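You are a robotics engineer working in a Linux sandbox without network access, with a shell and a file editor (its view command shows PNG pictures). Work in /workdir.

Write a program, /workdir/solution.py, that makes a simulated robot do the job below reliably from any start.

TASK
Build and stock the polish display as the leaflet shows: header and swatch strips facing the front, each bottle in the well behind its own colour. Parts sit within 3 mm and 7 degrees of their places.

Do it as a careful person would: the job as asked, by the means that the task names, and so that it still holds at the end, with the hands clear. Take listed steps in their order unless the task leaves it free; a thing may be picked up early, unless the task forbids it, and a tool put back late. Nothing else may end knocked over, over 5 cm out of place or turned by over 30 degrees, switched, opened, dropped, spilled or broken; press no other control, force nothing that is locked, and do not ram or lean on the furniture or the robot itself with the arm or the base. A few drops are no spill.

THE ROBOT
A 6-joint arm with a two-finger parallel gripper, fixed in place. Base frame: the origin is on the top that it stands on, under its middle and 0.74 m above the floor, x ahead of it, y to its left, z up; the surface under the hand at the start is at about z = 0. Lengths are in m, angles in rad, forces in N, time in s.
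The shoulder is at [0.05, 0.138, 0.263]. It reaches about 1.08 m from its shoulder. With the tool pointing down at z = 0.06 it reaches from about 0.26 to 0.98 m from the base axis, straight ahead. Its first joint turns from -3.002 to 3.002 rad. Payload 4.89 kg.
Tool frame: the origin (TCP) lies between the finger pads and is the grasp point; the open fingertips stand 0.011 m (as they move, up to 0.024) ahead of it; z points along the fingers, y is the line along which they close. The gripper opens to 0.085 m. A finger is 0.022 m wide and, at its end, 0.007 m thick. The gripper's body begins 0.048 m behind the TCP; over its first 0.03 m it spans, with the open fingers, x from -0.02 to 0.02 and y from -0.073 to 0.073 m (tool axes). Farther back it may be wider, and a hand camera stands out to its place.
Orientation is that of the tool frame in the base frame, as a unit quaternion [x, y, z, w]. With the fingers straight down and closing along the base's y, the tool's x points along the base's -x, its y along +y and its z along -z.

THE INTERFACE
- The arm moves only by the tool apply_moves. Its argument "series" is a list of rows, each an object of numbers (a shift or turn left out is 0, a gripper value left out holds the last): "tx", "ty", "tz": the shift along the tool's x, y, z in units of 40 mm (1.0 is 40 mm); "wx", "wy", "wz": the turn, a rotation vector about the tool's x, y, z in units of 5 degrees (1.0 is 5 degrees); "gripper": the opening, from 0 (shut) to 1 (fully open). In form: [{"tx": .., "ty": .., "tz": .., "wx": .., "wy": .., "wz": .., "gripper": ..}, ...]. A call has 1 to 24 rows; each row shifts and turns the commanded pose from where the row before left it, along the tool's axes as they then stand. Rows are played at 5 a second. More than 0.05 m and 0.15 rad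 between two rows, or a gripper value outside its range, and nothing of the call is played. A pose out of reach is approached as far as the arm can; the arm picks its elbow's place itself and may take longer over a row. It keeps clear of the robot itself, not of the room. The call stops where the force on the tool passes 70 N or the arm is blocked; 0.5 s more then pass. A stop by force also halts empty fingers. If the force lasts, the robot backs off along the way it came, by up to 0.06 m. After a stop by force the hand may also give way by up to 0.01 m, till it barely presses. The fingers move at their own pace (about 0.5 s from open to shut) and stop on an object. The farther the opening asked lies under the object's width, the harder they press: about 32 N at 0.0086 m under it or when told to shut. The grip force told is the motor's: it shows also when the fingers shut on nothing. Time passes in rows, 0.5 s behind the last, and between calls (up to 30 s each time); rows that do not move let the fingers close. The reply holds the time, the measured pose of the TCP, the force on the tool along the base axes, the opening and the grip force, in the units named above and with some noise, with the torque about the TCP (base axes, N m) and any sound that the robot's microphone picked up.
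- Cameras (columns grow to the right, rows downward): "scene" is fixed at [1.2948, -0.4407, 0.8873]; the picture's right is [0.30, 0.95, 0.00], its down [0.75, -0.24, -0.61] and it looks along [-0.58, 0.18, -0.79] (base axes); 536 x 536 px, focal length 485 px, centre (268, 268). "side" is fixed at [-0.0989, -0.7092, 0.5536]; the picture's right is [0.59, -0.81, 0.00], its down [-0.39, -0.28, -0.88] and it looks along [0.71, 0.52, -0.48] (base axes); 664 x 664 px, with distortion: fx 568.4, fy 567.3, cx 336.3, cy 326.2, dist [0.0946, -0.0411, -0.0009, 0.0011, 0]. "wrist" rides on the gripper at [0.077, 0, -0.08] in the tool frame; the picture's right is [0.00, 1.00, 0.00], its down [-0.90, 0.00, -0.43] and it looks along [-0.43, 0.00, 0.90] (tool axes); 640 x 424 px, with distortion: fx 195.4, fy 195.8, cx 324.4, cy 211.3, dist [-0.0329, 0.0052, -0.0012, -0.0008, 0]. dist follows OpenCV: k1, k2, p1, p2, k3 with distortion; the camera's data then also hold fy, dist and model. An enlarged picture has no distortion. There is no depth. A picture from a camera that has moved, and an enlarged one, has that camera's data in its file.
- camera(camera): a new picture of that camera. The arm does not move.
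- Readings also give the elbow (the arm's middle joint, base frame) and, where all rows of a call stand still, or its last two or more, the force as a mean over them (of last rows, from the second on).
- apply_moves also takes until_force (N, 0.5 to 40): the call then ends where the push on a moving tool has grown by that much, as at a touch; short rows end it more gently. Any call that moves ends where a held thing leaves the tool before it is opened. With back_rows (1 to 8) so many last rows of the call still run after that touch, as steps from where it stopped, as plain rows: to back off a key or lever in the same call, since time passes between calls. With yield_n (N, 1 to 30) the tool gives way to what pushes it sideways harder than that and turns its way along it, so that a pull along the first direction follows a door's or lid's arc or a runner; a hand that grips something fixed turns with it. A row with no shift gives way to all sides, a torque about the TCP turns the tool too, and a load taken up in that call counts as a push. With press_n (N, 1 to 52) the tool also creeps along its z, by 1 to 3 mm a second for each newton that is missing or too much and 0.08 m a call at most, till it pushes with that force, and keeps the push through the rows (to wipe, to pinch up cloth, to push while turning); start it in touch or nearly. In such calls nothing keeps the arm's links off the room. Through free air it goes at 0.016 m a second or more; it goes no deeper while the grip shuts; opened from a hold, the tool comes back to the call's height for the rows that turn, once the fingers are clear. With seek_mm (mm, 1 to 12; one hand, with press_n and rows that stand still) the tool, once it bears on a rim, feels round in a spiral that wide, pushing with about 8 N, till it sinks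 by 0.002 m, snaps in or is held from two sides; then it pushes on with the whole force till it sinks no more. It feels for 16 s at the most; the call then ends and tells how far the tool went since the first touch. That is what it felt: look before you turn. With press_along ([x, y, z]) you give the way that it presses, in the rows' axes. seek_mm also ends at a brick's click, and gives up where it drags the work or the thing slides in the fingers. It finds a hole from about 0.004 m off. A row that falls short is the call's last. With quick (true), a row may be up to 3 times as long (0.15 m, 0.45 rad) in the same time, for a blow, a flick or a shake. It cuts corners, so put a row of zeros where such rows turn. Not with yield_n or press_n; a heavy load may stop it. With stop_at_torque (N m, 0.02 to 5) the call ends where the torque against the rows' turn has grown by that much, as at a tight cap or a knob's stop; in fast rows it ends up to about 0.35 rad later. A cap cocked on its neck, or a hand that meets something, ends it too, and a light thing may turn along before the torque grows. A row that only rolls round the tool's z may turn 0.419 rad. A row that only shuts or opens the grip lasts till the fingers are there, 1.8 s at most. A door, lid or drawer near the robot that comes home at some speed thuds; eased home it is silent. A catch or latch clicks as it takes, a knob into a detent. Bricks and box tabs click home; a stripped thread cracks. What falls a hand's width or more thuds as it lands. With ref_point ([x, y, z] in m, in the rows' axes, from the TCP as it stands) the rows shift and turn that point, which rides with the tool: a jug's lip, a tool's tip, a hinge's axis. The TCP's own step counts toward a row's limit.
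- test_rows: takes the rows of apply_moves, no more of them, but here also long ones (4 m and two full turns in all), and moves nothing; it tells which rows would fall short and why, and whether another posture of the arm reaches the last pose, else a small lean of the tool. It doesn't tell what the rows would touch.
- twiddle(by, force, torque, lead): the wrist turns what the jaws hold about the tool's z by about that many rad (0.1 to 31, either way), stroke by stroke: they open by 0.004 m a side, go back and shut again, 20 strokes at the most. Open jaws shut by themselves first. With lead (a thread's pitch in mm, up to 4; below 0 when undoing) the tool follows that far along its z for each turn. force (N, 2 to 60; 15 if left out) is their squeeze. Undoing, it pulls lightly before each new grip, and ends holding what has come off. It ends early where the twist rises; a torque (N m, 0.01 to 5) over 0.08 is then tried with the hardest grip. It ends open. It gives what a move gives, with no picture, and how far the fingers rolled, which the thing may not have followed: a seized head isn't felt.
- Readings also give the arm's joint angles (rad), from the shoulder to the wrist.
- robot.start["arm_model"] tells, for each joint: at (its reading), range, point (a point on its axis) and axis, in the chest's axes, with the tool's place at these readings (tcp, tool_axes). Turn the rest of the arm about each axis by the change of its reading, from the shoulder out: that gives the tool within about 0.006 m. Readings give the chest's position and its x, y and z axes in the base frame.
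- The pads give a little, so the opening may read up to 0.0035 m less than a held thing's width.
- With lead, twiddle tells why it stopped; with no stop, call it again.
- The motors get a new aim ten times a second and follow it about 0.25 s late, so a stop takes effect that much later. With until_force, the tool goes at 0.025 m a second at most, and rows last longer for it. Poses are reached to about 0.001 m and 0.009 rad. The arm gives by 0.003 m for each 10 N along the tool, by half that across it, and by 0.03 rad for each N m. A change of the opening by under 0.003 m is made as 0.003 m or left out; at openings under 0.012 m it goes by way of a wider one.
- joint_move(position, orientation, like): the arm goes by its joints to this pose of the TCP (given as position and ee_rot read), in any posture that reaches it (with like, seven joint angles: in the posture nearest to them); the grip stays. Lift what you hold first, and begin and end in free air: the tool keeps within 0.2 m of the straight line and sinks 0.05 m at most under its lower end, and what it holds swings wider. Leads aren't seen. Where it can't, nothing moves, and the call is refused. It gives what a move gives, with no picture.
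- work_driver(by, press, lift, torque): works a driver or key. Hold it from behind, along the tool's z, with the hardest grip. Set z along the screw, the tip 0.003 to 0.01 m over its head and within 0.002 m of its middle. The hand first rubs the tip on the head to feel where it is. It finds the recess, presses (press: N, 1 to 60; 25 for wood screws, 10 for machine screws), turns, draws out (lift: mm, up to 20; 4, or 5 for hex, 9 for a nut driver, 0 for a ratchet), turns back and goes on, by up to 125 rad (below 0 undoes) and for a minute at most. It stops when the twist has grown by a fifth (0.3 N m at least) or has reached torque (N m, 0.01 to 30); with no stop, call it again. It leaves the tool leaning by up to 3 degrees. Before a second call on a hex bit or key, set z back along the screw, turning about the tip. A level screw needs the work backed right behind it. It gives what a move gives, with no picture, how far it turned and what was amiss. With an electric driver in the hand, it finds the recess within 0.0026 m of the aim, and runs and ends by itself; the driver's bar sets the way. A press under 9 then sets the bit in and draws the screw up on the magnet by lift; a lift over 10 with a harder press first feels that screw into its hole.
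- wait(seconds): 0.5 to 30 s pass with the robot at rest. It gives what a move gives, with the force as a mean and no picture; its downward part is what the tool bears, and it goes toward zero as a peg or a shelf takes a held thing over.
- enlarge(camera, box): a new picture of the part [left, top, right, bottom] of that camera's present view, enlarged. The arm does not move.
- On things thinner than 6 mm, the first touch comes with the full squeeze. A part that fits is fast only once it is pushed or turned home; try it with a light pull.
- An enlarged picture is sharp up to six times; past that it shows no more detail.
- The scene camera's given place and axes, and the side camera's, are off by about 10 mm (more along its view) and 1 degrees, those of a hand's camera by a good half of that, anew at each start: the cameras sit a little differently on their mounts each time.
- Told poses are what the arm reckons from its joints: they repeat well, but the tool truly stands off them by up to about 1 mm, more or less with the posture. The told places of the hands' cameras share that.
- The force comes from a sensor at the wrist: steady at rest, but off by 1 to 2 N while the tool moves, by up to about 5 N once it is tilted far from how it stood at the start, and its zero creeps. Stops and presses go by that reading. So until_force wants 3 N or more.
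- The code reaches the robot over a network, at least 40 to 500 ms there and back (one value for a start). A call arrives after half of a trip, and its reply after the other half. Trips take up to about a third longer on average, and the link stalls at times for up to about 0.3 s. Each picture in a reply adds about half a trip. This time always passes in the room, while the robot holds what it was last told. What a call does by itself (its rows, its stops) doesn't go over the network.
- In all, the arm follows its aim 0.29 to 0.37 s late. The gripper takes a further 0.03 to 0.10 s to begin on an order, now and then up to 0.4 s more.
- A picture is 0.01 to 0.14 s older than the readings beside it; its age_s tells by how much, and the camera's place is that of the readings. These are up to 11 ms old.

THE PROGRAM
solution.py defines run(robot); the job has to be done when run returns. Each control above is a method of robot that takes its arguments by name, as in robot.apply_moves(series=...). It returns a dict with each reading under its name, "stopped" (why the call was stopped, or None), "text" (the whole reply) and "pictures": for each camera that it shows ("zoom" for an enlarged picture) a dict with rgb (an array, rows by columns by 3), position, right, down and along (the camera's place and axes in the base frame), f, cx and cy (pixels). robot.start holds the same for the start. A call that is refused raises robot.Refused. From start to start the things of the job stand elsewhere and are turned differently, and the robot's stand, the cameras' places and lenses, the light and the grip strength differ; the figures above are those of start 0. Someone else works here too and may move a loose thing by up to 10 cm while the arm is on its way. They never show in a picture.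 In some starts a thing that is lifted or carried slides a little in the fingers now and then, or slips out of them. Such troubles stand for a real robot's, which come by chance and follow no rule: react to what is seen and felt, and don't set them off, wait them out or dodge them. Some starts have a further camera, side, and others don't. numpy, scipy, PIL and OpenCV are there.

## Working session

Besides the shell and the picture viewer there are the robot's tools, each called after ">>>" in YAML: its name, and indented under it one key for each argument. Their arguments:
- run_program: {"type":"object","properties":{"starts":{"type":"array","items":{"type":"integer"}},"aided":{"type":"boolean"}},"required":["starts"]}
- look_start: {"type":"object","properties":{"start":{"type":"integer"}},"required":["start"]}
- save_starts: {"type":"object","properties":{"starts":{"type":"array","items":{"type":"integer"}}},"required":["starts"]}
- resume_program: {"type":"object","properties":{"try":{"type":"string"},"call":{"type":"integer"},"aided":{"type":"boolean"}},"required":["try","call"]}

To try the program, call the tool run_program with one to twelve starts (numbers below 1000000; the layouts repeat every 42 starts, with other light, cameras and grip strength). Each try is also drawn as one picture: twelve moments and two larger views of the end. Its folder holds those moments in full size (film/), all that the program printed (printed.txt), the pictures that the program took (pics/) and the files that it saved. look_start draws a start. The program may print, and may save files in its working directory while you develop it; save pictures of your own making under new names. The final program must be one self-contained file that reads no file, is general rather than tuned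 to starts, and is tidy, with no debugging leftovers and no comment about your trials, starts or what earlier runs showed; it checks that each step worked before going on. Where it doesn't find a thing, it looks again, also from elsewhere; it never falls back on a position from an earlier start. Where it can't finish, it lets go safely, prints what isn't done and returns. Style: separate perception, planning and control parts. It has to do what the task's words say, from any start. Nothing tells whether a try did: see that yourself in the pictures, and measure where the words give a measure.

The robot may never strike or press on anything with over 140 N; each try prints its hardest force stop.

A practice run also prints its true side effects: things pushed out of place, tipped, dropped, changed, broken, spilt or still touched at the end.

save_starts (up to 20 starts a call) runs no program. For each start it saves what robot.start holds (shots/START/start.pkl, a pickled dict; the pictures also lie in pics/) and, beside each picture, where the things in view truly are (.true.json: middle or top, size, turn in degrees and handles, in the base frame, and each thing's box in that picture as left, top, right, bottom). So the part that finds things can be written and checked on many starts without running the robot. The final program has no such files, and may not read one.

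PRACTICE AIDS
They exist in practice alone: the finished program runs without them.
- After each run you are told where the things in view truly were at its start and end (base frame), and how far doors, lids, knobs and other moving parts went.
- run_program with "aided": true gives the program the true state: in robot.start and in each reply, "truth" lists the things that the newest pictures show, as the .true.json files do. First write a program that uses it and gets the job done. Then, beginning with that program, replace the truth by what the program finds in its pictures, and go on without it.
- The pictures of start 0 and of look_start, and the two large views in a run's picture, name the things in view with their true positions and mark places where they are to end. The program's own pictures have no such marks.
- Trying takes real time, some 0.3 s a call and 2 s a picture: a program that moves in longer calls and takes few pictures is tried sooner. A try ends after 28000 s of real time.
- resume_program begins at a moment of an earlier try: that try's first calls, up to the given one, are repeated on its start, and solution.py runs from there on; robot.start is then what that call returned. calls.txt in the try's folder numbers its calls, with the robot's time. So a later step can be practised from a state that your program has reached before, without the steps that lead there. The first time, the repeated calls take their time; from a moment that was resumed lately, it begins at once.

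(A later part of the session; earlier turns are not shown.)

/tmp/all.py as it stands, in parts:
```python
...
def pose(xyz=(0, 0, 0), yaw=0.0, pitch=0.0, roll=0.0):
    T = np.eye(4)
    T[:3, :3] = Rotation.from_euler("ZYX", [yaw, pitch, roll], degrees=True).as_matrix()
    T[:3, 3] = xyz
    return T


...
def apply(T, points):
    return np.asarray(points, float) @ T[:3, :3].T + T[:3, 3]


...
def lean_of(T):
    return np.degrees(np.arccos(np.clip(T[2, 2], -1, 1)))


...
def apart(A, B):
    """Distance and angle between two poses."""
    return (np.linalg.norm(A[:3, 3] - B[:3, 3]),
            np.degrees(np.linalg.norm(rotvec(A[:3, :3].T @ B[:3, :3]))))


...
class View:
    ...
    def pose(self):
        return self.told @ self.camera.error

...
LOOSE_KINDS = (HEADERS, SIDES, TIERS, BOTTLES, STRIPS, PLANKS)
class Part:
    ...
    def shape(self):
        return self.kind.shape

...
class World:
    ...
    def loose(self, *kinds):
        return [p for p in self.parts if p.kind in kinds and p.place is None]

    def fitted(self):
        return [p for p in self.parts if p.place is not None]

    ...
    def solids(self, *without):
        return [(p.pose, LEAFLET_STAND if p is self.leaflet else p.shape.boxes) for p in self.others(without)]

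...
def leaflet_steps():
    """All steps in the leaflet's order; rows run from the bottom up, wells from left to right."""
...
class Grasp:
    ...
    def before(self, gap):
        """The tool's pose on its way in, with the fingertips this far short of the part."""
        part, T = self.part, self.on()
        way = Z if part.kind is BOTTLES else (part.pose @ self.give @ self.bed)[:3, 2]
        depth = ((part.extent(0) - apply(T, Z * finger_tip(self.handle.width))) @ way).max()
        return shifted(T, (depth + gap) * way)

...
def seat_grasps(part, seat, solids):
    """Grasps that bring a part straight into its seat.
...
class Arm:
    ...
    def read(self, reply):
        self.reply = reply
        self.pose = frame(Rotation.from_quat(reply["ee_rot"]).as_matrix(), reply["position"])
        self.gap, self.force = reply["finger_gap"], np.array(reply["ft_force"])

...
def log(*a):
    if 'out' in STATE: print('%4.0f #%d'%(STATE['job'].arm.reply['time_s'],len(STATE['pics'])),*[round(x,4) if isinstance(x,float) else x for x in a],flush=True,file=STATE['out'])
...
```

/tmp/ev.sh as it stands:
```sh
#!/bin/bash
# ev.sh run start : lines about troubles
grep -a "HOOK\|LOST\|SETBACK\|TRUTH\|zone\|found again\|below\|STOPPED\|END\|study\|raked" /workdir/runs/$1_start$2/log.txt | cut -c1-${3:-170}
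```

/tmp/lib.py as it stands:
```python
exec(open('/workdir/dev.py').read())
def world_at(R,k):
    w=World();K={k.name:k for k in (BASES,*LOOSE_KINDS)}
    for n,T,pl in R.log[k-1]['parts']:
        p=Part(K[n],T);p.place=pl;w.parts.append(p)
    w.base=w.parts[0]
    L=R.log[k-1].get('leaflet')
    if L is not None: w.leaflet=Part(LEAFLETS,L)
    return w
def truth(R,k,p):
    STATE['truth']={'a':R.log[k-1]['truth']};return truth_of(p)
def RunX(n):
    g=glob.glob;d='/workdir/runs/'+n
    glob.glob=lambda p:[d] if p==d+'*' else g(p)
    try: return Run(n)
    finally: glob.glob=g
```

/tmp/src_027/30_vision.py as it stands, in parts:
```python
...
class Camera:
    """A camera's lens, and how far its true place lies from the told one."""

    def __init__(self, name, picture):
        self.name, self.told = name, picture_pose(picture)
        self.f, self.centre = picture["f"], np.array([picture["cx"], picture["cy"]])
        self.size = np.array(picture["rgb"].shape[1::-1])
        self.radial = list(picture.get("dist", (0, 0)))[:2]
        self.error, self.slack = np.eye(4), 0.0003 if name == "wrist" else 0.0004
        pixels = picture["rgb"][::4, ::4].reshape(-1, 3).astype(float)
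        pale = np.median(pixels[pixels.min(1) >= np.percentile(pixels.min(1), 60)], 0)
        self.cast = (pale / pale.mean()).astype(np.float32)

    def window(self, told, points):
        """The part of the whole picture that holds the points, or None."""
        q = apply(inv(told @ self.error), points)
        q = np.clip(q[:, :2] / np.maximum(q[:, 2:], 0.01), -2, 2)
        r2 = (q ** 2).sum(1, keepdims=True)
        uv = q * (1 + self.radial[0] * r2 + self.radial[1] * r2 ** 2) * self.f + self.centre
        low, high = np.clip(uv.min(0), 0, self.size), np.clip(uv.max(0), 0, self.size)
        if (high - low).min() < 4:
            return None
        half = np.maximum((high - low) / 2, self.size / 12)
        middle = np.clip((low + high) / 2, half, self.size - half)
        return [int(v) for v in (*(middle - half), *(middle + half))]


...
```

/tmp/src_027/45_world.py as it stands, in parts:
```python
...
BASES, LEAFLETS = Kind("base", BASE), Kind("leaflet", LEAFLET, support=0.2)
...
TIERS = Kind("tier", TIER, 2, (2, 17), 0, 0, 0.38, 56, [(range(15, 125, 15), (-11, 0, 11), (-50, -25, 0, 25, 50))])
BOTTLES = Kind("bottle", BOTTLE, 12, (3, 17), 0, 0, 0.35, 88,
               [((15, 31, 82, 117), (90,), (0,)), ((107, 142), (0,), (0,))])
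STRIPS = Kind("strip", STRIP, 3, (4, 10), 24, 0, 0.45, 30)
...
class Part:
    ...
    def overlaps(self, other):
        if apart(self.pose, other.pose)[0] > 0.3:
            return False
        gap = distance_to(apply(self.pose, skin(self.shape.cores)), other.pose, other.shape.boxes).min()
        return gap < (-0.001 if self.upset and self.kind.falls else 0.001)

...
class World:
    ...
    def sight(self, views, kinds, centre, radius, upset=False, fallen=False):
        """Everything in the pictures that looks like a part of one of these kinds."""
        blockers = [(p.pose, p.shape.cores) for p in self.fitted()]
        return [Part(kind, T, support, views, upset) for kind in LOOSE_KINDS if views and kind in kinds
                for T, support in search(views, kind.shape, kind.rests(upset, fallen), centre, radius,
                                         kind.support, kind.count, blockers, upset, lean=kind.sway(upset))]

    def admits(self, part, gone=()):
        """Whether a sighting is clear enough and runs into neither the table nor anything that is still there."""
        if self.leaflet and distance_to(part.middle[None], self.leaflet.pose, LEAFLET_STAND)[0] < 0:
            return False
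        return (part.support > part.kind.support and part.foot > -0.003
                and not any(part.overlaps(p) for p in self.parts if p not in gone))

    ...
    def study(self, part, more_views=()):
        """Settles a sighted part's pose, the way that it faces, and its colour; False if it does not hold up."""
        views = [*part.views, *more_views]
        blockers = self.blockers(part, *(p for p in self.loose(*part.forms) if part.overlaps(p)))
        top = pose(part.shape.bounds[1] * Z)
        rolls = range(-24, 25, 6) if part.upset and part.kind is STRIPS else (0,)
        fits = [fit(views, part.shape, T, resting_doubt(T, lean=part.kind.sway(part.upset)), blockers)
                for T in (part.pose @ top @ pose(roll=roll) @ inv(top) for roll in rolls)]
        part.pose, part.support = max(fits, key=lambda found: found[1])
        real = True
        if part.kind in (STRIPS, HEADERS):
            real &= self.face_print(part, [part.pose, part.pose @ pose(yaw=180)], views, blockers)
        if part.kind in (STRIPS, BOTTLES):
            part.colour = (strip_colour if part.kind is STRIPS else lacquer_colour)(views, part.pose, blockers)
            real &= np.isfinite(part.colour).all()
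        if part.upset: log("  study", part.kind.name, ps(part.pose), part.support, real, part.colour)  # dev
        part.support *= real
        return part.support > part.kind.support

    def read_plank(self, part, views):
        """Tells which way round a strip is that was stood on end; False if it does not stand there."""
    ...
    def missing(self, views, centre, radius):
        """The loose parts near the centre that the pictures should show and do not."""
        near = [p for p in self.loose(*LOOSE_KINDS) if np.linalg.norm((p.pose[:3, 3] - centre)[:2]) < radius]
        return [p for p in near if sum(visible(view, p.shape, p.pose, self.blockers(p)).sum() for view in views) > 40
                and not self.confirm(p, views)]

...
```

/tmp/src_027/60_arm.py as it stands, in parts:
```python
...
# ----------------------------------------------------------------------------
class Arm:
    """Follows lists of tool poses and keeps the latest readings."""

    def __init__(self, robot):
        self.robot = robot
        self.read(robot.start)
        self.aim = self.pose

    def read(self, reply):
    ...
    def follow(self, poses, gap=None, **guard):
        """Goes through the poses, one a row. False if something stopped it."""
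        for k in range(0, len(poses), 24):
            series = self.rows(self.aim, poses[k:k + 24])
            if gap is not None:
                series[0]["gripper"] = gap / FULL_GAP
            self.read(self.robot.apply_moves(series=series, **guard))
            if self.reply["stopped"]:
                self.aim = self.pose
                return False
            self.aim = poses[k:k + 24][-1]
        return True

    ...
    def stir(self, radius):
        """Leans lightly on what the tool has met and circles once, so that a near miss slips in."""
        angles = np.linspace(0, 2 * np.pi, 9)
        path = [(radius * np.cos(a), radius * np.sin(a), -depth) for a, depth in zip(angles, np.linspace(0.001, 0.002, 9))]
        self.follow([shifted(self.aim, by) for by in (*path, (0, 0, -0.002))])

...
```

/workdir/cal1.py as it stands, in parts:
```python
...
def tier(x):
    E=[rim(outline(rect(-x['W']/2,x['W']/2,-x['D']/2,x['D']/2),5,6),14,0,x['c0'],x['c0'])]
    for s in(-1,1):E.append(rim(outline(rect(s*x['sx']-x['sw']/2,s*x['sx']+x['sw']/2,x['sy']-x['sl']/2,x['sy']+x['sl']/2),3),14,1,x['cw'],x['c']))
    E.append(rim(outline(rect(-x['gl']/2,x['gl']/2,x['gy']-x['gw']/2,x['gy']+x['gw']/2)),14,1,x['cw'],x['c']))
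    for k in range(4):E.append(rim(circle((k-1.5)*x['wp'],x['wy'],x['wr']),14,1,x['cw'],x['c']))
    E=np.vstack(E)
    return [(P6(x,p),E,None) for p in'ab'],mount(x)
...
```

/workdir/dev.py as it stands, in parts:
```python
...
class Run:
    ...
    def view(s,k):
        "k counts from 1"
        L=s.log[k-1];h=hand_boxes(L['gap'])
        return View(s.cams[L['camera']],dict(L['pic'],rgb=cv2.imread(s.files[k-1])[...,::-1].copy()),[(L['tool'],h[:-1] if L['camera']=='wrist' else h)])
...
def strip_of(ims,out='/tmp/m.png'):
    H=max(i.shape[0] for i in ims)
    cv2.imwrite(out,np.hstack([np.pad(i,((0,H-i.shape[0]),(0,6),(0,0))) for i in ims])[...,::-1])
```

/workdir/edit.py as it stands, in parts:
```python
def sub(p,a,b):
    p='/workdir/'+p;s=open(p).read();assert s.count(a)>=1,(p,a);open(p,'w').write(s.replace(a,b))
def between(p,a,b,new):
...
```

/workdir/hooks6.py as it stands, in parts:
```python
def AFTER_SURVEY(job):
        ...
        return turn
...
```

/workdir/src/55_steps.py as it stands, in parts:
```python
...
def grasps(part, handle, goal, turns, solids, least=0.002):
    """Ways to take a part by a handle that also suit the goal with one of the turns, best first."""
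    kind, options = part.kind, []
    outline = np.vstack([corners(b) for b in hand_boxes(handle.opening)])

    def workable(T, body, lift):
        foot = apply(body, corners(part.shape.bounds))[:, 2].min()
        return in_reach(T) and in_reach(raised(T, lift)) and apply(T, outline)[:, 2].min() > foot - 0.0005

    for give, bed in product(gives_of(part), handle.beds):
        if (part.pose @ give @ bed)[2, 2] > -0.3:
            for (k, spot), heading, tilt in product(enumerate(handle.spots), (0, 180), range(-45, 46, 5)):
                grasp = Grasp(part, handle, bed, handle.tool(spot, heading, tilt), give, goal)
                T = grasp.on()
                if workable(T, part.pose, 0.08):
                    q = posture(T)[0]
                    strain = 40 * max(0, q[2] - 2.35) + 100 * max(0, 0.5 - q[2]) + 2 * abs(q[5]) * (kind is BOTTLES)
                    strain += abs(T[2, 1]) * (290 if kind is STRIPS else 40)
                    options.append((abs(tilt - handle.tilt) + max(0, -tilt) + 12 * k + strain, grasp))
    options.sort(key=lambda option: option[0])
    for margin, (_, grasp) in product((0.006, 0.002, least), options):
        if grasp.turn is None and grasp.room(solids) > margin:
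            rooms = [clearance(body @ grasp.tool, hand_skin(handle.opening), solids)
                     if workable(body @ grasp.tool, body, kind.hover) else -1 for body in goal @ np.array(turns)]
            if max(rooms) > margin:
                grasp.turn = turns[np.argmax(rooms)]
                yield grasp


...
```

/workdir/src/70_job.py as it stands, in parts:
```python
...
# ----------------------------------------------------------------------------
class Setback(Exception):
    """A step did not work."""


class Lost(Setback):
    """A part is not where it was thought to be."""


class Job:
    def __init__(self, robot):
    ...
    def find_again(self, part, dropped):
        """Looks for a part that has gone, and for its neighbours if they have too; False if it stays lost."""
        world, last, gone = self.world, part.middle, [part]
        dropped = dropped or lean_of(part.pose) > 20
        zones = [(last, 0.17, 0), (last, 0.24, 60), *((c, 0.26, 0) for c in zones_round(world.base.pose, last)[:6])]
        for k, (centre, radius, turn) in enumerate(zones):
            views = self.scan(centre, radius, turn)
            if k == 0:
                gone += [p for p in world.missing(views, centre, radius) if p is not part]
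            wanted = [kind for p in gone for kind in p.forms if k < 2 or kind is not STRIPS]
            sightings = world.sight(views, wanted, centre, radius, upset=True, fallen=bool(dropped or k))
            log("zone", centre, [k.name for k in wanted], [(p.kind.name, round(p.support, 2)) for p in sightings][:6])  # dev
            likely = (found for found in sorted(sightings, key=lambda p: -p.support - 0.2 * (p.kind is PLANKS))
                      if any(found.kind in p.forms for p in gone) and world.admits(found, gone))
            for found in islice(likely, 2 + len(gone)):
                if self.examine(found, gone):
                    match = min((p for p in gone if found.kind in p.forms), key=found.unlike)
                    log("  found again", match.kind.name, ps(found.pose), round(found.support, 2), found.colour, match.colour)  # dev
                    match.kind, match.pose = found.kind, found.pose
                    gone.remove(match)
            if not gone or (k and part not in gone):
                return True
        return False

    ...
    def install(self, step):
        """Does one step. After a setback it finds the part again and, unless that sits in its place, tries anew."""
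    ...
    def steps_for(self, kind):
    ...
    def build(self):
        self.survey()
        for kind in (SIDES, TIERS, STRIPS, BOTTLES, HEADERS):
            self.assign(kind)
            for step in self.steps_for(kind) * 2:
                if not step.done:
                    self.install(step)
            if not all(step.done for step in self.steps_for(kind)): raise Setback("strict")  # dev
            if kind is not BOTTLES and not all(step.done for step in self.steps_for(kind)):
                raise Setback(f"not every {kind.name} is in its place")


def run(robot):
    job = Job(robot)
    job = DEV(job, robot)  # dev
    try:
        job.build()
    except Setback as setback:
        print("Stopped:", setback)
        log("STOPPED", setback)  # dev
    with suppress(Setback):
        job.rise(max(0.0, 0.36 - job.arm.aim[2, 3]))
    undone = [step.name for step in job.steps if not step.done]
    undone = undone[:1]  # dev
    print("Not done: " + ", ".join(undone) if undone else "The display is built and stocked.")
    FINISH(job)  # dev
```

```bash
cd /workdir && cat > /tmp/d8.py <<'EOF'
exec(open('/tmp/lib.py').read())
for name in ('020_start29','024_start1','024_start17'):
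  R=RunX(name);out=[]
  for k,L in enumerate(R.log,1):
    if L['tag']=='pick' and not L['held']:
        w=world_at(R,k);p=min(w.loose(*LOOSE_KINDS),key=lambda p:np.linalg.norm(apply(p.pose,p.shape.bounds.mean(0))[:2]-L['tool'][:2,3]))
        st=leaflet_steps()[len(w.fitted())-1];t=time.time()
        g=next(seat_grasps(p,w.base.pose@st.place,w.solids(p)),None)
        out.append('%s:%s/%.1f'%(p.kind.name[:2],g and '%.0f'%apart(g.before(0.025),L['tool'])[1],time.time()-t))
  print(*out)
EOF
python /tmp/d8.py; for s in 1 4 13 14 17 20 29 33; do echo "== $s"; /tmp/ev.sh 027 $s 120 | grep -a "TRUTH\|found again\|STOPPED\|LOST" | tail -7; done
```

```text
si:0/0.3 si:180/0.0 ti:0/0.0 ti:0/0.0 st:2/1.8 st:8/1.2 st:1/1.5 bo:0/0.1 bo:0/0.2 bo:0/0.2 bo:0/0.2 bo:0/0.2 bo:0/0.2 bo:0/0.1 bo:0/0.1 bo:0/0.2 bo:0/0.1 bo:0/0.2 bo:0/0.2 bo:0/0.2 bo:0/0.2 bo:0/0.2 bo:0/0.2 bo:0/0.2 bo:0/0.2 he:0/0.0
si:5/0.3 si:0/0.0 ti:0/0.0 ti:0/0.0 st:4/1.7 st:180/1.5 st:1/1.3 st:3/1.4 bo:0/0.1 bo:0/0.2 bo:0/0.2 bo:0/0.2 bo:0/0.2 bo:0/0.2 bo:0/0.2 bo:0/0.2 bo:0/0.2 bo:0/0.2 bo:0/0.1 bo:0/0.2 bo:0/0.2 he:0/0.0
si:5/0.1 si:0/0.0 ti:180/0.1 ti:180/0.0 st:1/2.2 st:0/1.9 st:6/1.8 st:180/1.9 bo:0/0.1 bo:0/0.2 bo:0/0.2 bo:0/0.2 bo:0/0.2 bo:0/0.2 bo:0/0.1 bo:0/0.2 bo:0/0.2 bo:0/0.1 bo:0/0.1 bo:0/0.2 he:0/0.0
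== 1
 896 #216     TRUTH elsewhere purple lacquer bottle [0.347, -0.439, 0.018] -46.0 90
 896 #216     TRUTH tilt purple lacquer bottle [0.347, -0.439, 0.018] -46.0 90
 995 #238   found again bottle (373.7 -412.2 15.0 | -141.9 87.4 -6.6) 0.55 [-0.84 -1.27 -0.54] [-0.99 -1.33 -0.76]
1110 #263     TRUTH elsewhere teal lacquer bottle [0.185, -0.312, 0.052] 9.0 1
1349 #320   LOST at (384.6 -335.7 205.9 | 127.3 0.5 0.0) 0.0 None
1386 #326   found again bottle (357.7 -354.7 3.6 | 68.0 0.1 -0.1) 0.59 [-1.09 -1.31 -1.41] [-1.09 -1.35 -1.45]
1507 #356   found again bottle (287.2 -290.7 18.2 | -157.7 88.4 -97.6) 0.62 [-0.45 -1.56 -1.46] [-0.64 -1.53 -1.47]
== 4
1159 #300   found again bottle (367.5 -250.1 17.9 | -179.8 86.5 -92.4) 0.57 [-1.43 -1.42 -1.37] [-1.51 -1.51 -1.49]
1189 #306   found again bottle (367.4 -250.1 17.5 | -1.0 87.1 86.5) 0.6 [-1.39 -1.39 -1.33] [-1.51 -1.51 -1.49]
1218 #312   found again bottle (461.2 -303.6 13.2 | 163.1 80.9 -29.3) 0.63 [-0.06 -0.62 -1.24] [-0.33 -0.89 -1.38]
1240 #313     TRUTH tilt orange lacquer bottle [0.425, -0.311, 0.048] -16.0 84
1303 #330   found again bottle (367.4 -250.1 17.6 | 2.2 87.1 89.7) 0.62 [-1.4  -1.4  -1.34] [-1.51 -1.51 -1.49]
1378 #346   LOST at (916.4 -158.6 203.5 | -3.0 -0.1 -0.2) 0.0 stopped in row 9: the held thing left the tool; the comman
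1416 #352   found again header (965.9 -166.0 3.8 | -2.6 -0.1 0.3) 0.52 None None
== 13
1336 #344   found again bottle (541.3 -285.2 82.3 | -179.7 85.2 88.0) 0.54 [-1.34 -0.96 -0.37] [-1.41 -1.11 -0.61]
1364 #350   found again bottle (541.2 -285.2 82.3 | -178.8 84.1 88.9) 0.55 [-1.32 -0.91 -0.33] [-1.41 -1.11 -0.61]
1394 #356   found again bottle (704.7 -88.4 13.4 | -100.6 88.7 95.5) 0.54 [-1.08 -1.36 -1.5 ] [-1.06 -1.33 -1.46]
1421 #362   found again bottle (704.7 -88.5 13.5 | -97.1 88.6 99.0) 0.53 [-1.05 -1.34 -1.47] [-1.06 -1.33 -1.46]
1449 #368   found again bottle (593.3 -54.0 11.6 | 25.8 87.3 43.8) 0.36 [-0.58 -0.6  -0.61] [-1.06 -1.33 -1.46]
1479 #374   found again bottle (552.8 -224.1 35.7 | 52.7 86.2 37.6) 0.7 [-1.03 -1.26 -0.89] [-1.06 -1.33 -1.46]
1479 #374 STOPPED strict
== 14
2556 #516   found again bottle (513.0 -233.2 14.1 | 1.5 87.0 92.4) 0.61 [-1.4  -0.98 -0.43] [-1.5  -1.19 -0.68]
2635 #532   found again bottle (325.0 -260.8 17.5 | 115.3 86.5 82.4) 0.6 [-0.09 -0.07 -0.07] [-0.35 -0.35 -0.36]
2722 #550   found again bottle (436.0 -218.4 18.1 | 12.9 88.3 -7.8) 0.56 [-1.46 -1.46 -1.43] [-1.59 -1.58 -1.55]
2754 #556   found again bottle (436.1 -218.6 17.6 | 40.1 87.8 19.1) 0.55 [-1.45 -1.45 -1.42] [-1.59 -1.58 -1.55]
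2786 #562   found again bottle (436.2 -219.0 17.4 | -5.7 87.3 -26.9) 0.55 [-1.45 -1.46 -1.43] [-1.59 -1.58 -1.55]
2818 #568   found again bottle (436.1 -218.6 17.9 | 47.3 87.7 26.5) 0.55 [-1.43 -1.43 -1.41] [-1.59 -1.58 -1.55]
2818 #568 STOPPED strict
== 17
 706 #213     TRUTH tilt orange lacquer bottle [0.563, 0.129, 0.049] 44.0 4
 706 #213     TRUTH elsewhere green lacquer bottle [0.559, 0.093, 0.045] -142.0 78
 706 #213     TRUTH tilt green lacquer bottle [0.559, 0.093, 0.045] -142.0 78
1023 #279   LOST at (475.5 172.3 206.6 | -58.3 0.5 -0.2) 0.0 None
1030 #279     TRUTH tilt pink lacquer bottle [0.524, 0.084, 0.05] -140.0 15
1030 #279     TRUTH tilt silver swatch strip [0.524, 0.129, 0.074] 47.0 8
1807 #430 STOPPED strict
== 20
1282 #294   found again bottle (317.0 -300.5 18.3 | 118.5 85.4 91.5) 0.6 [-0.22 -0.33 -1.5 ] [-0.39 -0.51 -1.51]
1415 #324   found again bottle (317.0 -300.6 18.3 | -61.3 83.3 -88.8) 0.62 [-0.14 -0.26 -1.43] [-0.39 -0.51 -1.51]
1446 #330   found again bottle (317.1 -300.7 17.6 | -47.8 87.3 -75.2) 0.6 [-0.13 -0.25 -1.43] [-0.39 -0.51 -1.51]
1477 #336   found again bottle (317.0 -300.7 17.6 | -35.4 88.5 -62.8) 0.61 [-0.12 -0.24 -1.39] [-0.39 -0.51 -1.51]
1508 #342   found again bottle (317.1 -300.6 17.9 | -57.3 86.2 -84.7) 0.62 [-0.15 -0.27 -1.44] [-0.39 -0.51 -1.51]
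1539 #348   found again bottle (305.0 -282.3 18.3 | -12.4 84.7 -90.1) 0.58 [-1.43 -0.98 -0.39] [-1.52 -1.19 -0.67]
1582 #360 STOPPED strict
== 29
2011 #502   found again bottle (311.5 -182.1 2.4 | -1.2 0.0 -0.1) 0.58 [-0.48 -0.65 -0.82] [-0.5  -0.69 -0.86]
2029 #508   found again bottle (311.7 -182.1 2.5 | -0.9 0.0 -0.2) 0.55 [-0.48 -0.66 -0.83] [-0.5  -0.69 -0.86]
2387 #618   found again bottle (417.7 -254.7 16.5 | 95.0 84.8 -85.0) 0.51 [-1.48 -1.47 -1.43] [-1.58 -1.59 -1.56]
2411 #624   found again bottle (417.5 -253.8 15.2 | 108.5 84.3 -72.2) 0.5 [-1.54 -1.53 -1.5 ] [-1.58 -1.59 -1.56]
2435 #630   found again bottle (417.6 -254.5 16.8 | 97.8 87.6 -82.5) 0.49 [-1.49 -1.49 -1.46] [-1.58 -1.59 -1.56]
2459 #636   found again bottle (417.5 -254.1 15.6 | -103.2 84.6 76.3) 0.5 [-1.55 -1.55 -1.52] [-1.58 -1.59 -1.56]
2459 #636 STOPPED strict
== 33
1739 #407   found again bottle (767.0 -270.7 81.9 | -33.6 86.0 -61.8) 0.59 [-0.73 -1.12 -0.48] [-0.91 -1.26 -0.66]
1765 #413   found again bottle (766.9 -270.3 82.4 | 85.4 87.0 57.4) 0.63 [-0.71 -1.09 -0.46] [-0.91 -1.26 -0.66]
1794 #419   found again bottle (467.2 -213.7 14.6 | -49.8 89.6 -143.2) 0.57 [-0.12 -0.29 -0.47] [-0.36 -0.54 -0.72]
1820 #425   found again bottle (466.9 -214.0 14.6 | -33.3 89.4 -126.6) 0.59 [-0.12 -0.29 -0.47] [-0.36 -0.54 -0.72]
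1848 #431   found again bottle (467.1 -213.9 14.1 | 12.3 88.5 -81.0) 0.57 [-0.14 -0.3  -0.48] [-0.36 -0.54 -0.72]
1876 #437   found again bottle (467.2 -213.9 14.9 | -159.5 88.1 107.2) 0.57 [-0.14 -0.31 -0.48] [-0.36 -0.54 -0.72]
1876 #437 STOPPED strict
```

```bash
cd /workdir && cat > /tmp/d8.py <<'EOF'
exec(open('/tmp/lib.py').read())
for s in (1,4,13,14,17,20,29,33):
  R=RunX('027_start%d'%s);out=[]
  for k,L in enumerate(R.log,1):
    if L['tag']=='pick' and not L['held'] and len(out)<8:
        w=world_at(R,k);p=min(w.loose(*LOOSE_KINDS),key=lambda p:np.linalg.norm(apply(p.pose,p.shape.bounds.mean(0))[:2]-L['tool'][:2,3]))
        st=leaflet_steps()[len(w.fitted())-1];t=time.time()
        g=next(seat_grasps(p,w.base.pose@st.place,w.solids(p)),None)
        out.append('%s:%s'%(p.kind.name[:2],g and '%.0f'%apart(g.before(0.025),L['tool'])[1]))
  print(s,*out)
EOF
python /tmp/d8.py; diff /tmp/src_027/55_steps.py src/55_steps.py | grep '^<' | head -90
```

```text
1 si:0 si:0 ti:0 ti:0 st:0 st:0 st:0 st:0
4 si:0 si:0 ti:0 ti:0 st:0 st:180 st:180 bo:0
13 si:0 si:0 ti:1 ti:0 st:0 st:180 st:180 bo:0
14 si:0 si:0 ti:0 ti:0 st:0 st:180 st:0 bo:0
17 si:0 si:0 ti:180 ti:0 st:0 st:0 st:180 bo:0
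20 si:180 si:0 ti:180 ti:180 ti:0 st:180 st:180 st:180
29 si:0 si:180 ti:0 ti:0 st:0 st:180 st:0 bo:0
33 si:0 si:180 ti:0 ti:5 st:0 st:0 st:0 bo:0
< def plate_beds(x, z, thickness):
<     """Beds under a plate that lies on either face, for fingers that close along the plate's x."""
<     return [frame(np.c_[Z, side * X, side * Y], np.array([x, -side * thickness / 2, z]) / 1000) for side in (1, -1)]
<     """A fallen side is taken by its fork, and a tilted tier by its raised edge."""
<     if part.kind is SIDES and lean_of(part.pose) > 60:
<         return SIDE_FORK
<     return TIER_EDGE if part.kind is TIERS and abs(part.pose[2, 1]) > 0.42 else HANDLES[part.kind]
<     close on it; turn: how the part is turned in its seat.
<     def __init__(self, part, handle, bed, tool, give):
<         self.part, self.handle, self.bed, self.tool, self.give, self.turn = part, handle, bed, bed @ tool, give, None
< def freedoms(part, handle):
<     """The gives, the turns in its seat and the hand's headings that a part allows.
<     A bottle is round, so it may be taken from any side and set down either way across its row.
<     Of a fallen strip either end may go down. A tier held by its edge is set down on the other edge.
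<     gives, turns = [np.eye(4)], [np.eye(4)]
<         return [pose(yaw=spin) for spin in range(0, 360, 15)], [pose(yaw=-90), pose(yaw=90)], (0,)
<         gives += [pose(roll=roll - np.degrees(np.arcsin(part.pose[2, 1]))) for roll in (0, -4, 4)]
<     elif part.kind is PLANKS:
<         gives, turns = [np.eye(4), pose(PLANK.bounds[1] * Z, pitch=180)], [np.eye(4), pose(yaw=180)]
<     elif handle is TIER_EDGE:
<         turns = [pose(Z * 0.025, yaw, 0, 45 * np.sign(part.pose[2, 1])) for yaw in (0, 180)]
<     return gives, turns, (0, 180)
< def grasps(part, seat, solids):
<     """Ways to take a part that also suit its seat, best first."""
<     kind, handle, options, floor = part.kind, handle_of(part), [], part.foot - 0.0005
<     gives, turns, headings = freedoms(part, handle)
<     beds = [bed for bed in handle.beds if (part.pose @ bed)[2, 2] > -0.3]
<     for (k, spot), heading, tilt, give, bed in product(enumerate(handle.spots), headings, range(-45, 46, 5), gives, beds):
<         grasp = Grasp(part, handle, bed, handle.tool(spot, heading, tilt), give)
<         T = grasp.on()
<         if in_reach(T) and in_reach(raised(T, 0.08)) and apply(T, outline)[:, 2].min() > floor:
<             q = posture(T)[0]
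<             strain = 40 * max(0, q[2] - 2.35) + 100 * max(0, 0.5 - q[2]) + 2 * abs(q[5]) * (kind is BOTTLES)
<             strain += 5 * lean_of(part.pose @ give) * (kind is STRIPS)
<             options.append((abs(tilt - handle.tilt) + max(0, -tilt) + 12 * k + strain, grasp))
<     for margin, (_, grasp) in product((0.006, 0.002, -0.003 * (kind is TIERS)), options):
<             seated = [seat @ turn @ grasp.tool for turn in turns]
<             rooms = [clearance(T, hand_skin(handle.opening), solids)
<                      if in_reach(T) and in_reach(raised(T, kind.hover)) else -1 for T in seated]
```

```bash
cd /workdir && cat > /tmp/d16.py <<'EOF'
exec(open('/tmp/lib.py').read())
# list scans after which a bottle (by truth) is tilted or elsewhere
for s in (1,4,13,14,17,20,29,33):
  R=RunX('027_start%d'%s);last=None
  for k,L in enumerate(R.log,1):
    if L['tag']=='scan' and k>60 and R.log[k-2]['tag']!='scan' and k<len(R.log) and R.log[k]['tag']=='scan':
        w=world_at(R,k);odd=[]
        for t in (L['truth'] or []):
            if 'bottle' in t['name'] and not any(np.linalg.norm(p.middle-t['centre'])<0.006 for p in w.parts):
                odd.append((t['name'].split()[0],np.round(apply(inv(w.base.pose),t['centre'])*1000).astype(int).tolist(),t['tilt']))
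        if odd and odd!=last: print(s,k,odd)
        last=odd
EOF
python /tmp/d16.py
```

```text
1 153 [('red', [-265, -72, 18], 90)]
1 217 [('purple', [-223, -186, 17], 90)]
4 143 [('orange', [-199, -121, 20], 81)]
4 279 [('orange', [-193, -128, 19], 82)]
13 143 [('orange', [-172, -152, 17], 85)]
13 201 [('purple', [-48, 4, 85], 76), ('blue', [-103, -18, 83], 90)]
13 211 [('purple', [-48, 4, 85], 76)]
13 283 [('purple', [-45, 5, 83], 87)]
14 145 [('orange', [-1, -77, 42], 75)]
14 285 [('orange', [-1, -76, 42], 75), ('blue', [-142, -75, 13], 90)]
14 291 [('orange', [-1, -76, 42], 75)]
14 355 [('orange', [-1, -77, 42], 75), ('blue', [-147, -76, 13], 90)]
14 365 [('orange', [-1, -77, 42], 75)]
14 407 [('orange', [-1, -75, 42], 75)]
17 132 [('pink', [-1, -67, 57], 0)]
17 216 [('pink', [-33, -60, 49], 14), ('green', [-3, -81, 44], 78)]
17 280 [('pink', [-34, -61, 49], 15), ('green', [-3, -81, 44], 78)]
20 169 [('yellow', [-227, -55, 17], 90)]
20 209 [('blue', [-267, -10, 17], 90)]
20 285 [('yellow', [-230, -49, 17], 90)]
29 142 [('orange', [93, -9, 108], 0)]
29 176 [('purple', [24, 55, 133], 0)]
29 266 [('purple', [24, 55, 132], 0)]
29 390 [('purple', [23, 55, 132], 0)]
29 613 [('purple', [24, 55, 132], 0)]
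33 156 [('yellow', [50, -51, 42], 54)]
33 198 [('yellow', [50, -51, 42], 55), ('purple', [-109, -18, 82], 89)]
33 205 [('yellow', [50, -51, 42], 55)]
33 334 [('yellow', [50, -52, 42], 55)]
```

```bash
cd /workdir && sed -e "s#exec(open('/tmp/lib.py').read())#import sys;sys.path.insert(0,'/workdir');import build,glob as G;_g=G.glob;G.glob=lambda p:_g(p.replace('/workdir/src/','/tmp/src_027/'));exec(open('/tmp/lib.py').read())#" -e 's/seat_grasps/grasps/' /tmp/d8.py > /tmp/d8old.py && python /tmp/d8old.py; grep -a "pick" runs/027_start20/log.txt | head -9 | cut -c1-170
```

```text
1 si:0 si:0 ti:0 ti:0 st:0 st:0 st:0 st:0
4 si:0 si:0 ti:0 ti:0 st:0 st:0 st:0 bo:0
13 si:0 si:0 ti:1 ti:0 st:0 st:0 st:0 bo:0
14 si:0 si:0 ti:0 ti:0 st:0 st:0 st:0 bo:0
17 si:0 si:0 ti:0 ti:0 st:0 st:0 st:0 bo:0
20 si:0 si:0 ti:1 ti:0 ti:0 st:0 st:0 st:0
29 si:0 si:180 ti:0 ti:0 st:0 st:0 st:0 bo:0
33 si:0 si:180 ti:0 ti:5 st:0 st:0 st:0 bo:0
 120 #28 pick left side (870.9 -204.8 4.0 | -0.9 -0.0 -0.3) grasp (1.8 0.0 95.6 | 0.0 -5.0 180.0) 0.0
 227 #48 pick right side (970.0 -259.1 3.9 | -0.8 -0.0 -0.2) grasp (-2.4 0.0 96.8 | 0.0 -15.0 180.0) 0.0
 272 #60 pick middle tier (866.1 -321.6 16.6 | 177.0 0.0 -0.1) grasp (0.0 0.0 22.2 | 0.0 0.0 180.0) 0.0
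 313 #66 pick middle tier (866.5 -322.4 16.1 | 176.9 -0.1 -0.1) grasp (0.0 0.0 22.2 | 0.0 0.0 180.0) 0.0
 365 #78 pick top tier (917.9 -408.4 16.7 | -0.8 0.0 -0.2) grasp (-5.4 0.0 24.4 | 0.0 -15.0 180.0) 0.0
 409 #90 pick bottom strip (589.6 -359.6 4.5 | -0.0 -0.0 -0.2) grasp (-4.3 -0.1 39.3 | -0.0 -10.0 -179.8) 0.0
 451 #102 pick middle strip (589.6 -428.2 4.2 | -0.0 0.1 -1.8) grasp (-4.3 -1.2 39.3 | -0.3 -10.0 -178.2) 0.0
 492 #114 pick top strip (589.7 -393.8 4.4 | -0.1 0.0 -0.9) grasp (-4.3 -0.6 39.3 | -0.1 -10.0 -179.1) 0.0
 543 #128 pick bottle 1 of the bottom row (210.4 -165.6 4.0 | 0.8 0.0 0.2) grasp (4.2 -7.3 74.9 | 120.0 -20.0 180.0) 90.0
```

```bash
cd /workdir && cat > /tmp/e1.py <<'EOF'
from edit import *
sub('src/55_steps.py','''                    strain += abs(T[2, 1]) * (290 if kind is STRIPS else 40)
''','''                    strain += abs(T[2, 1]) * (290 if kind is STRIPS else 40) + 0.001 * heading
''')
sub('src/45_world.py','''               [((15, 31, 82, 117), (90,), (0,)), ((107, 142), (0,), (0,))])''',
'''               [((15, 31, 82, 117), (90,), (0,)), ((48, 58, 97, 107, 132, 142), (0,), (0,)),
                ((20, 37, 44, 51, 87, 94, 101, 122, 129, 136), (54, 74, 104), (0,))])''')
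EOF
PYTHONPATH=/workdir python /tmp/e1.py; python /tmp/d8.py
cat > /tmp/d17.py <<'EOF'
exec(open('/tmp/lib.py').read())
cases=[(1,153),(1,217),(4,143),(13,143),(13,201),(14,145),(14,285),(17,132),(17,216),(20,169),(29,142),(29,176),(33,156),(33,198)]
for s,k in cases:
    R=RunX('027_start%d'%s);w=world_at(R,k);L=R.log[k-1];views=[R.view(k),R.view(k+1)]
    tr=[t for j in (k-1,k) for t in R.log[j]['truth'] if 'bottle' in t['name'] and not any(np.linalg.norm(p.middle-t['centre'])<0.006 for p in w.parts)]
    gone=[p for p in w.loose(BOTTLES) if p.foot>0.04 and not any(np.linalg.norm(p.middle-t['centre'])<0.006 for t in L['truth'])]
    gone.sort(key=lambda p:-p.foot);centre=gone[0].middle if gone else np.array(tr[0]['centre'])
    t0=time.time();S=w.sight(views,[BOTTLES],centre,0.17,True,True);S=[p for p in S if w.admits(p,gone[:1])];S.sort(key=lambda p:-p.support)
    print(s,k,'%.0fs'%(time.time()-t0),[(t['name'].split()[0],t['tilt'],round(np.linalg.norm((t['centre']-centre)[:2]),2)) for t in tr[:len(tr)//2 or 1]],[(round(p.support,2),int(lean_of(p.pose)),int(1000*min(np.linalg.norm(p.middle-t['centre']) for t in tr))) for p in S[:4]],flush=True)
EOF
python /tmp/d17.py
```

```text
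1 si:0 si:0 ti:0 ti:0 st:0 st:0 st:0 st:0
4 si:0 si:0 ti:0 ti:0 st:0 st:0 st:0 bo:0
13 si:0 si:0 ti:1 ti:0 st:0 st:0 st:0 bo:0
14 si:0 si:0 ti:0 ti:0 st:0 st:0 st:0 bo:0
17 si:0 si:0 ti:0 ti:0 st:0 st:0 st:0 bo:0
20 si:0 si:0 ti:1 ti:0 ti:0 st:0 st:0 st:0
29 si:0 si:180 ti:0 ti:0 st:0 st:0 st:0 bo:0
33 si:0 si:180 ti:0 ti:5 st:0 st:0 st:0 bo:0
1 153 34s [('red', 90, 0.12)] [(0.66, 89, 0), (0.38, 90, 185)]
1 217 37s [('purple', 90, 0.19)] [(0.39, 95, 231), (0.39, 93, 187), (0.38, 3, 231), (0.37, 7, 267)]
4 143 35s [('orange', 81, 0.19)] [(0.38, 100, 215), (0.35, 74, 172)]
13 143 36s [('orange', 85, 0.18)] [(0.38, 3, 279), (0.37, 88, 15)]
13 201 35s [('purple', 76, 0.03), ('blue', 90, 0.08)] [(0.56, 89, 1), (0.36, 90, 39)]
14 145 35s [('orange', 75, 0.03)] [(0.68, 75, 1), (0.37, 1, 64)]
14 285 34s [('orange', 75, 0.08), ('blue', 90, 0.12)] [(0.68, 75, 1), (0.64, 92, 2), (0.35, 104, 188)]
17 132 32s [('pink', 0, 0.03)] [(0.73, 0, 0), (0.35, 106, 126), (0.35, 55, 29)]
17 216 37s [('pink', 14, 0.11), ('green', 78, 0.1)] [(0.5, 85, 262), (0.45, 1, 248), (0.42, 2, 267), (0.4, 0, 232)]
20 169 32s [('yellow', 90, 0.08)] [(0.54, 89, 0), (0.35, 88, 116)]
29 142 35s [('orange', 0, 0.05)] [(0.56, 0, 1), (0.41, 3, 184), (0.4, 99, 202), (0.37, 103, 173)]
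29 176 39s [('purple', 0, 0.06)] []
33 156 36s [('yellow', 54, 0.02)] [(0.39, 2, 142), (0.37, 3, 153), (0.35, 97, 162)]
33 198 37s [('yellow', 55, 0.13), ('purple', 89, 0.04)] [(0.55, 88, 0), (0.38, 7, 114), (0.37, 102, 110)]
```

```bash
cd /workdir && cat > /tmp/e2.py <<'EOF'
from edit import *
sub('src/45_world.py','''        if apart(self.pose, other.pose)[0] > 0.3:
            return False
''','''        """Whether it runs into the other part; a bottle may stand in a well of the base or of a tier."""
        if apart(self.pose, other.pose)[0] > 0.3 or self.kind is BOTTLES and other.kind in (BASES, TIERS):
            return False
''')
sub('src/45_world.py','''        return part.support > part.kind.support

    def read_plank''','''        return part.support > part.kind.support + 0.07 * (part.upset and part.kind is BOTTLES)

    def read_plank''')
sub('src/45_world.py','''        """The loose parts near the centre that the pictures should show and do not."""
        near = [p for p in self.loose(*LOOSE_KINDS) if np.linalg.norm((p.pose[:3, 3] - centre)[:2]) < radius]
''','''        """The parts near the centre that the pictures should show and do not; of fitted ones, only bottles."""
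        near = [p for p in self.parts if (p.place is None or p.kind is BOTTLES)
                and np.linalg.norm((p.pose[:3, 3] - centre)[:2]) < radius]
''')
sub('src/70_job.py','''                gone += [p for p in world.missing(views, centre, radius) if p is not part]
''','''                gone += [p for p in world.missing(views, centre, radius) if p is not part]
                for neighbour in gone:
                    neighbour.place = None
''')
between('src/70_job.py','''            for step in self.steps_for(kind) * 2:''','''def run(robot):''','''            due = [step for step in self.steps if step.part]
            for step in due * 2:
                if not step.done:
                    self.install(step)
            if not all(step.done for step in due): raise Setback("strict")  # dev
            if not all(step.done or step.kind is BOTTLES for step in due):
                raise Setback(f"not every {kind.name} is in its place")


''')
EOF
cat edit.py; PYTHONPATH=/workdir python /tmp/e2.py; tail -32 src/70_job.py; ls runs | grep start22; ls shots | tr '\n' ' '
```

```text
def sub(p,a,b):
    p='/workdir/'+p;s=open(p).read();assert s.count(a)>=1,(p,a);open(p,'w').write(s.replace(a,b))
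def between(p,a,b,new):
    p='/workdir/'+p;s=open(p).read();i=s.index(a);j=s.index(b,i) if b else len(s);open(p,'w').write(s[:i]+new+s[j:])
        else:
            parts.sort(key=lambda p: np.hypot(*p.pose[:2, 3]))
        for step, part in zip(steps, parts):
            step.part, step.home = part, part.pose

    def build(self):
        self.survey()
        for kind in (SIDES, TIERS, STRIPS, BOTTLES, HEADERS):
            self.assign(kind)
            due = [step for step in self.steps if step.part]
            for step in due * 2:
                if not step.done:
                    self.install(step)
            if not all(step.done for step in due): raise Setback("strict")  # dev
            if not all(step.done or step.kind is BOTTLES for step in due):
                raise Setback(f"not every {kind.name} is in its place")


def run(robot):
    job = Job(robot)
    job = DEV(job, robot)  # dev
    try:
        job.build()
    except Setback as setback:
        print("Stopped:", setback)
        log("STOPPED", setback)  # dev
    with suppress(Setback):
        job.rise(max(0.0, 0.36 - job.arm.aim[2, 3]))
    undone = [step.name for step in job.steps if not step.done]
    undone = undone[:1]  # dev
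    print("Not done: " + ", ".join(undone) if undone else "The display is built and stocked.")
    FINISH(job)  # dev
022_start22
0 1 10 1008 1009 1010 1012 1013 1014 1015 1016 1017 1018 1019 1020 1021 1022 1023 1024 106 11 12 13 14 148 15 16 17 18 19 190 2 20 21 22 23 24 25 26 27 28 29 30 31 32 33 34 35 36 37 38 39 4 42 45 5 51 59 6 7 8 84 87 9 
```

```bash
cd /workdir && cat > /tmp/d18.py <<'EOF'
exec(open('/tmp/lib.py').read())
rows=[]
for d in sorted(glob.glob('shots/*'),key=lambda d:int(d.split('/')[1])):
    st=pickle.load(open(d+'/start.pkl','rb'));r=[int(d.split('/')[1])]
    for n in ('wrist','scene','side'):
        if n in st['pictures']:
            a=st['pictures'][n]['rgb'];r.append('%s %s sat%.2f'%(n[:2],np.percentile(a.max(2),[2,10,50,90]).astype(int),(a.min(2)>250).mean()))
    rows.append((np.percentile(st['pictures']['wrist']['rgb'].max(2),50),r))
rows.sort(key=lambda r:-r[0])
for _,r in rows[:6]+rows[-4:]: print(*r)
fs=sorted(glob.glob('runs/022_start22/pics/*zoom*.png'),key=lambda f:int(os.path.basename(f).split('_')[0]));print(len(fs))
ims=[cv2.imread(f)[...,::-1] for f in fs[:3]]+[pickle.load(open('shots/22/start.pkl','rb'))['pictures']['wrist']['rgb']]
strip_of([cv2.resize(i,None,fx=380/i.shape[0],fy=380/i.shape[0]) for i in ims])
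EOF
python /tmp/d18.py; cat runs/022_start22/printed.txt | head; head -20 runs/022_start22/calls.txt | cut -c1-150
```

```text
22 wr [ 60 100 255 255] sat0.59 sc [ 38  64 155 200] sat0.00 si [ 40  74 145 195] sat0.00
36 wr [ 23  43 180 242] sat0.00 sc [ 52  76 183 228] sat0.00 si [ 37  68 172 222] sat0.00
32 wr [ 25  51 179 234] sat0.00 sc [ 52  94 188 237] sat0.02 si [ 38  75 147 210] sat0.00
1018 wr [ 22  40 172 227] sat0.00 sc [ 32  68 132 191] sat0.00 si [ 27  52 145 184] sat0.00
24 wr [ 20  37 171 235] sat0.00 sc [ 38  77 161 217] sat0.01 si [ 33  65 149 202] sat0.00
9 wr [ 26  45 169 218] sat0.00 sc [ 28  54 151 183] sat0.00 si [ 38  76 151 189] sat0.00
17 wr [ 18  33 129 191] sat0.00 sc [ 40  68 176 214] sat0.01 si [ 40  78 151 218] sat0.00
7 wr [ 15  31 121 162] sat0.00 sc [ 38  65 157 212] sat0.00 si [ 33  62 133 194] sat0.00
2 wr [ 14  23 120 176] sat0.00 sc [ 35  64 167 200] sat0.00 si [ 31  61 146 198] sat0.01
1024 wr [ 11  22 112 160] sat0.00 sc [ 39  72 164 210] sat0.01 si [ 34  68 154 207] sat0.01
12
Stopped: the base was not found
Not done: left side
1 1.6 s apply_moves
2 2.9 s wait
3 3.1 s enlarge
4 4.9 s test_rows
5 10.6 s apply_moves
6 12.0 s apply_moves
7 13.2 s wait
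8 13.5 s enlarge
9 13.9 s enlarge
10 15.4 s test_rows
11 16.8 s apply_moves
12 18.1 s wait
13 18.3 s enlarge
14 18.7 s test_rows
15 21.1 s apply_moves
16 22.4 s wait
17 22.6 s enlarge
18 23.3 s test_rows
19 25.9 s apply_moves
20 27.2 s wait
```

View /tmp/m.png

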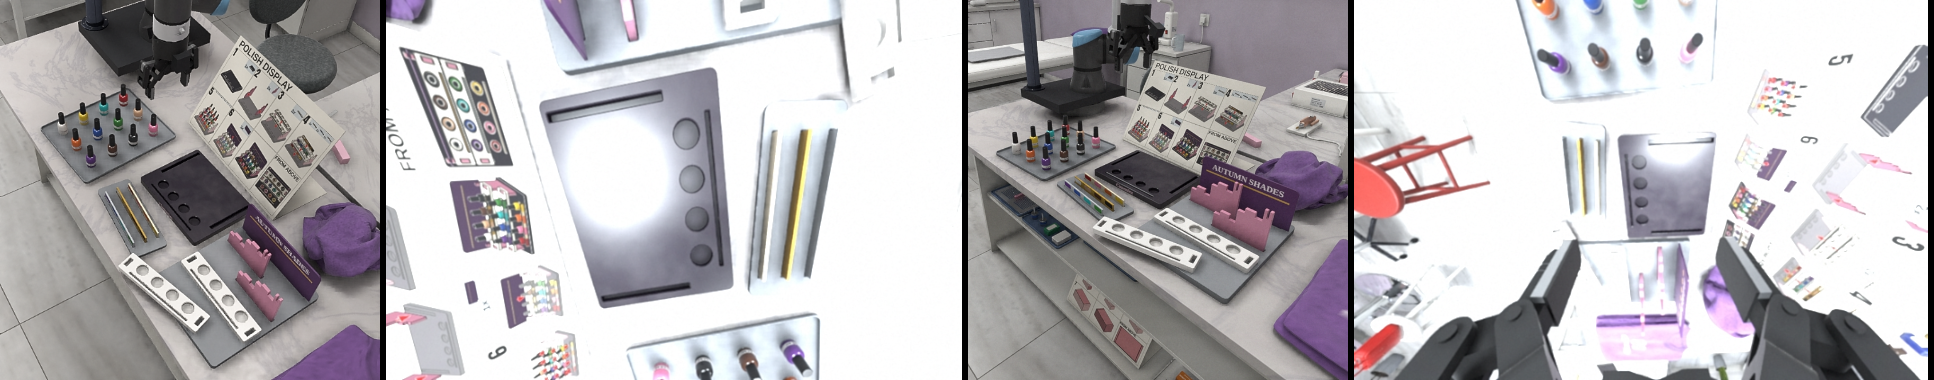

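```bash
cd /workdir && cat > /tmp/e3.py <<'EOF'
from edit import *
sub('src/30_vision.py','''        self.cast = (pale / pale.mean()).astype(np.float32)
''','''        exposure = 1 + 1.4 * (pixels.min(1) > 250).mean()
        self.cast = (exposure * pale / pale.mean()).astype(np.float32)
''')
sub('src/30_vision.py','''"""A camera's lens, and how far its true place lies from the told one."""''','''"""A camera's lens, its colour cast and overexposure, and how far its true place lies from the told one."""''')
sub('src/70_job.py','''class Setback(Exception):
    """A step did not work."""


class Lost(Setback):
    """A part is not where it was thought to be."""


''','')
sub('src/60_arm.py','''class Arm:''','''class Setback(Exception):
    """A move or a step did not work."""


class Lost(Setback):
    """A part is not where it was thought to be."""


class Arm:''')
sub('src/60_arm.py','''            self.read(self.robot.apply_moves(series=series, **guard))
''','''            try:
                self.read(self.robot.apply_moves(series=series, **guard))
            except self.robot.Refused as refusal:
                raise Setback(f"a move was refused: {refusal}") from refusal
''')
sub('src/60_arm.py','''        angles = np.linspace(0, 2 * np.pi, 9)
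        path = [(radius * np.cos(a), radius * np.sin(a), -depth) for a, depth in zip(angles, np.linspace(0.001, 0.002, 9))]
''','''        angles = np.linspace(0, 2 * np.pi, 9)
        path = np.c_[radius * np.cos(angles), radius * np.sin(angles), np.linspace(-0.001, -0.002, 9)]
''')
EOF
PYTHONPATH=/workdir python /tmp/e3.py; python build.py hooks.py hooks6.py; python -c "import ast;ast.parse(open('solution.py').read())"
```

```text
(no output)
```

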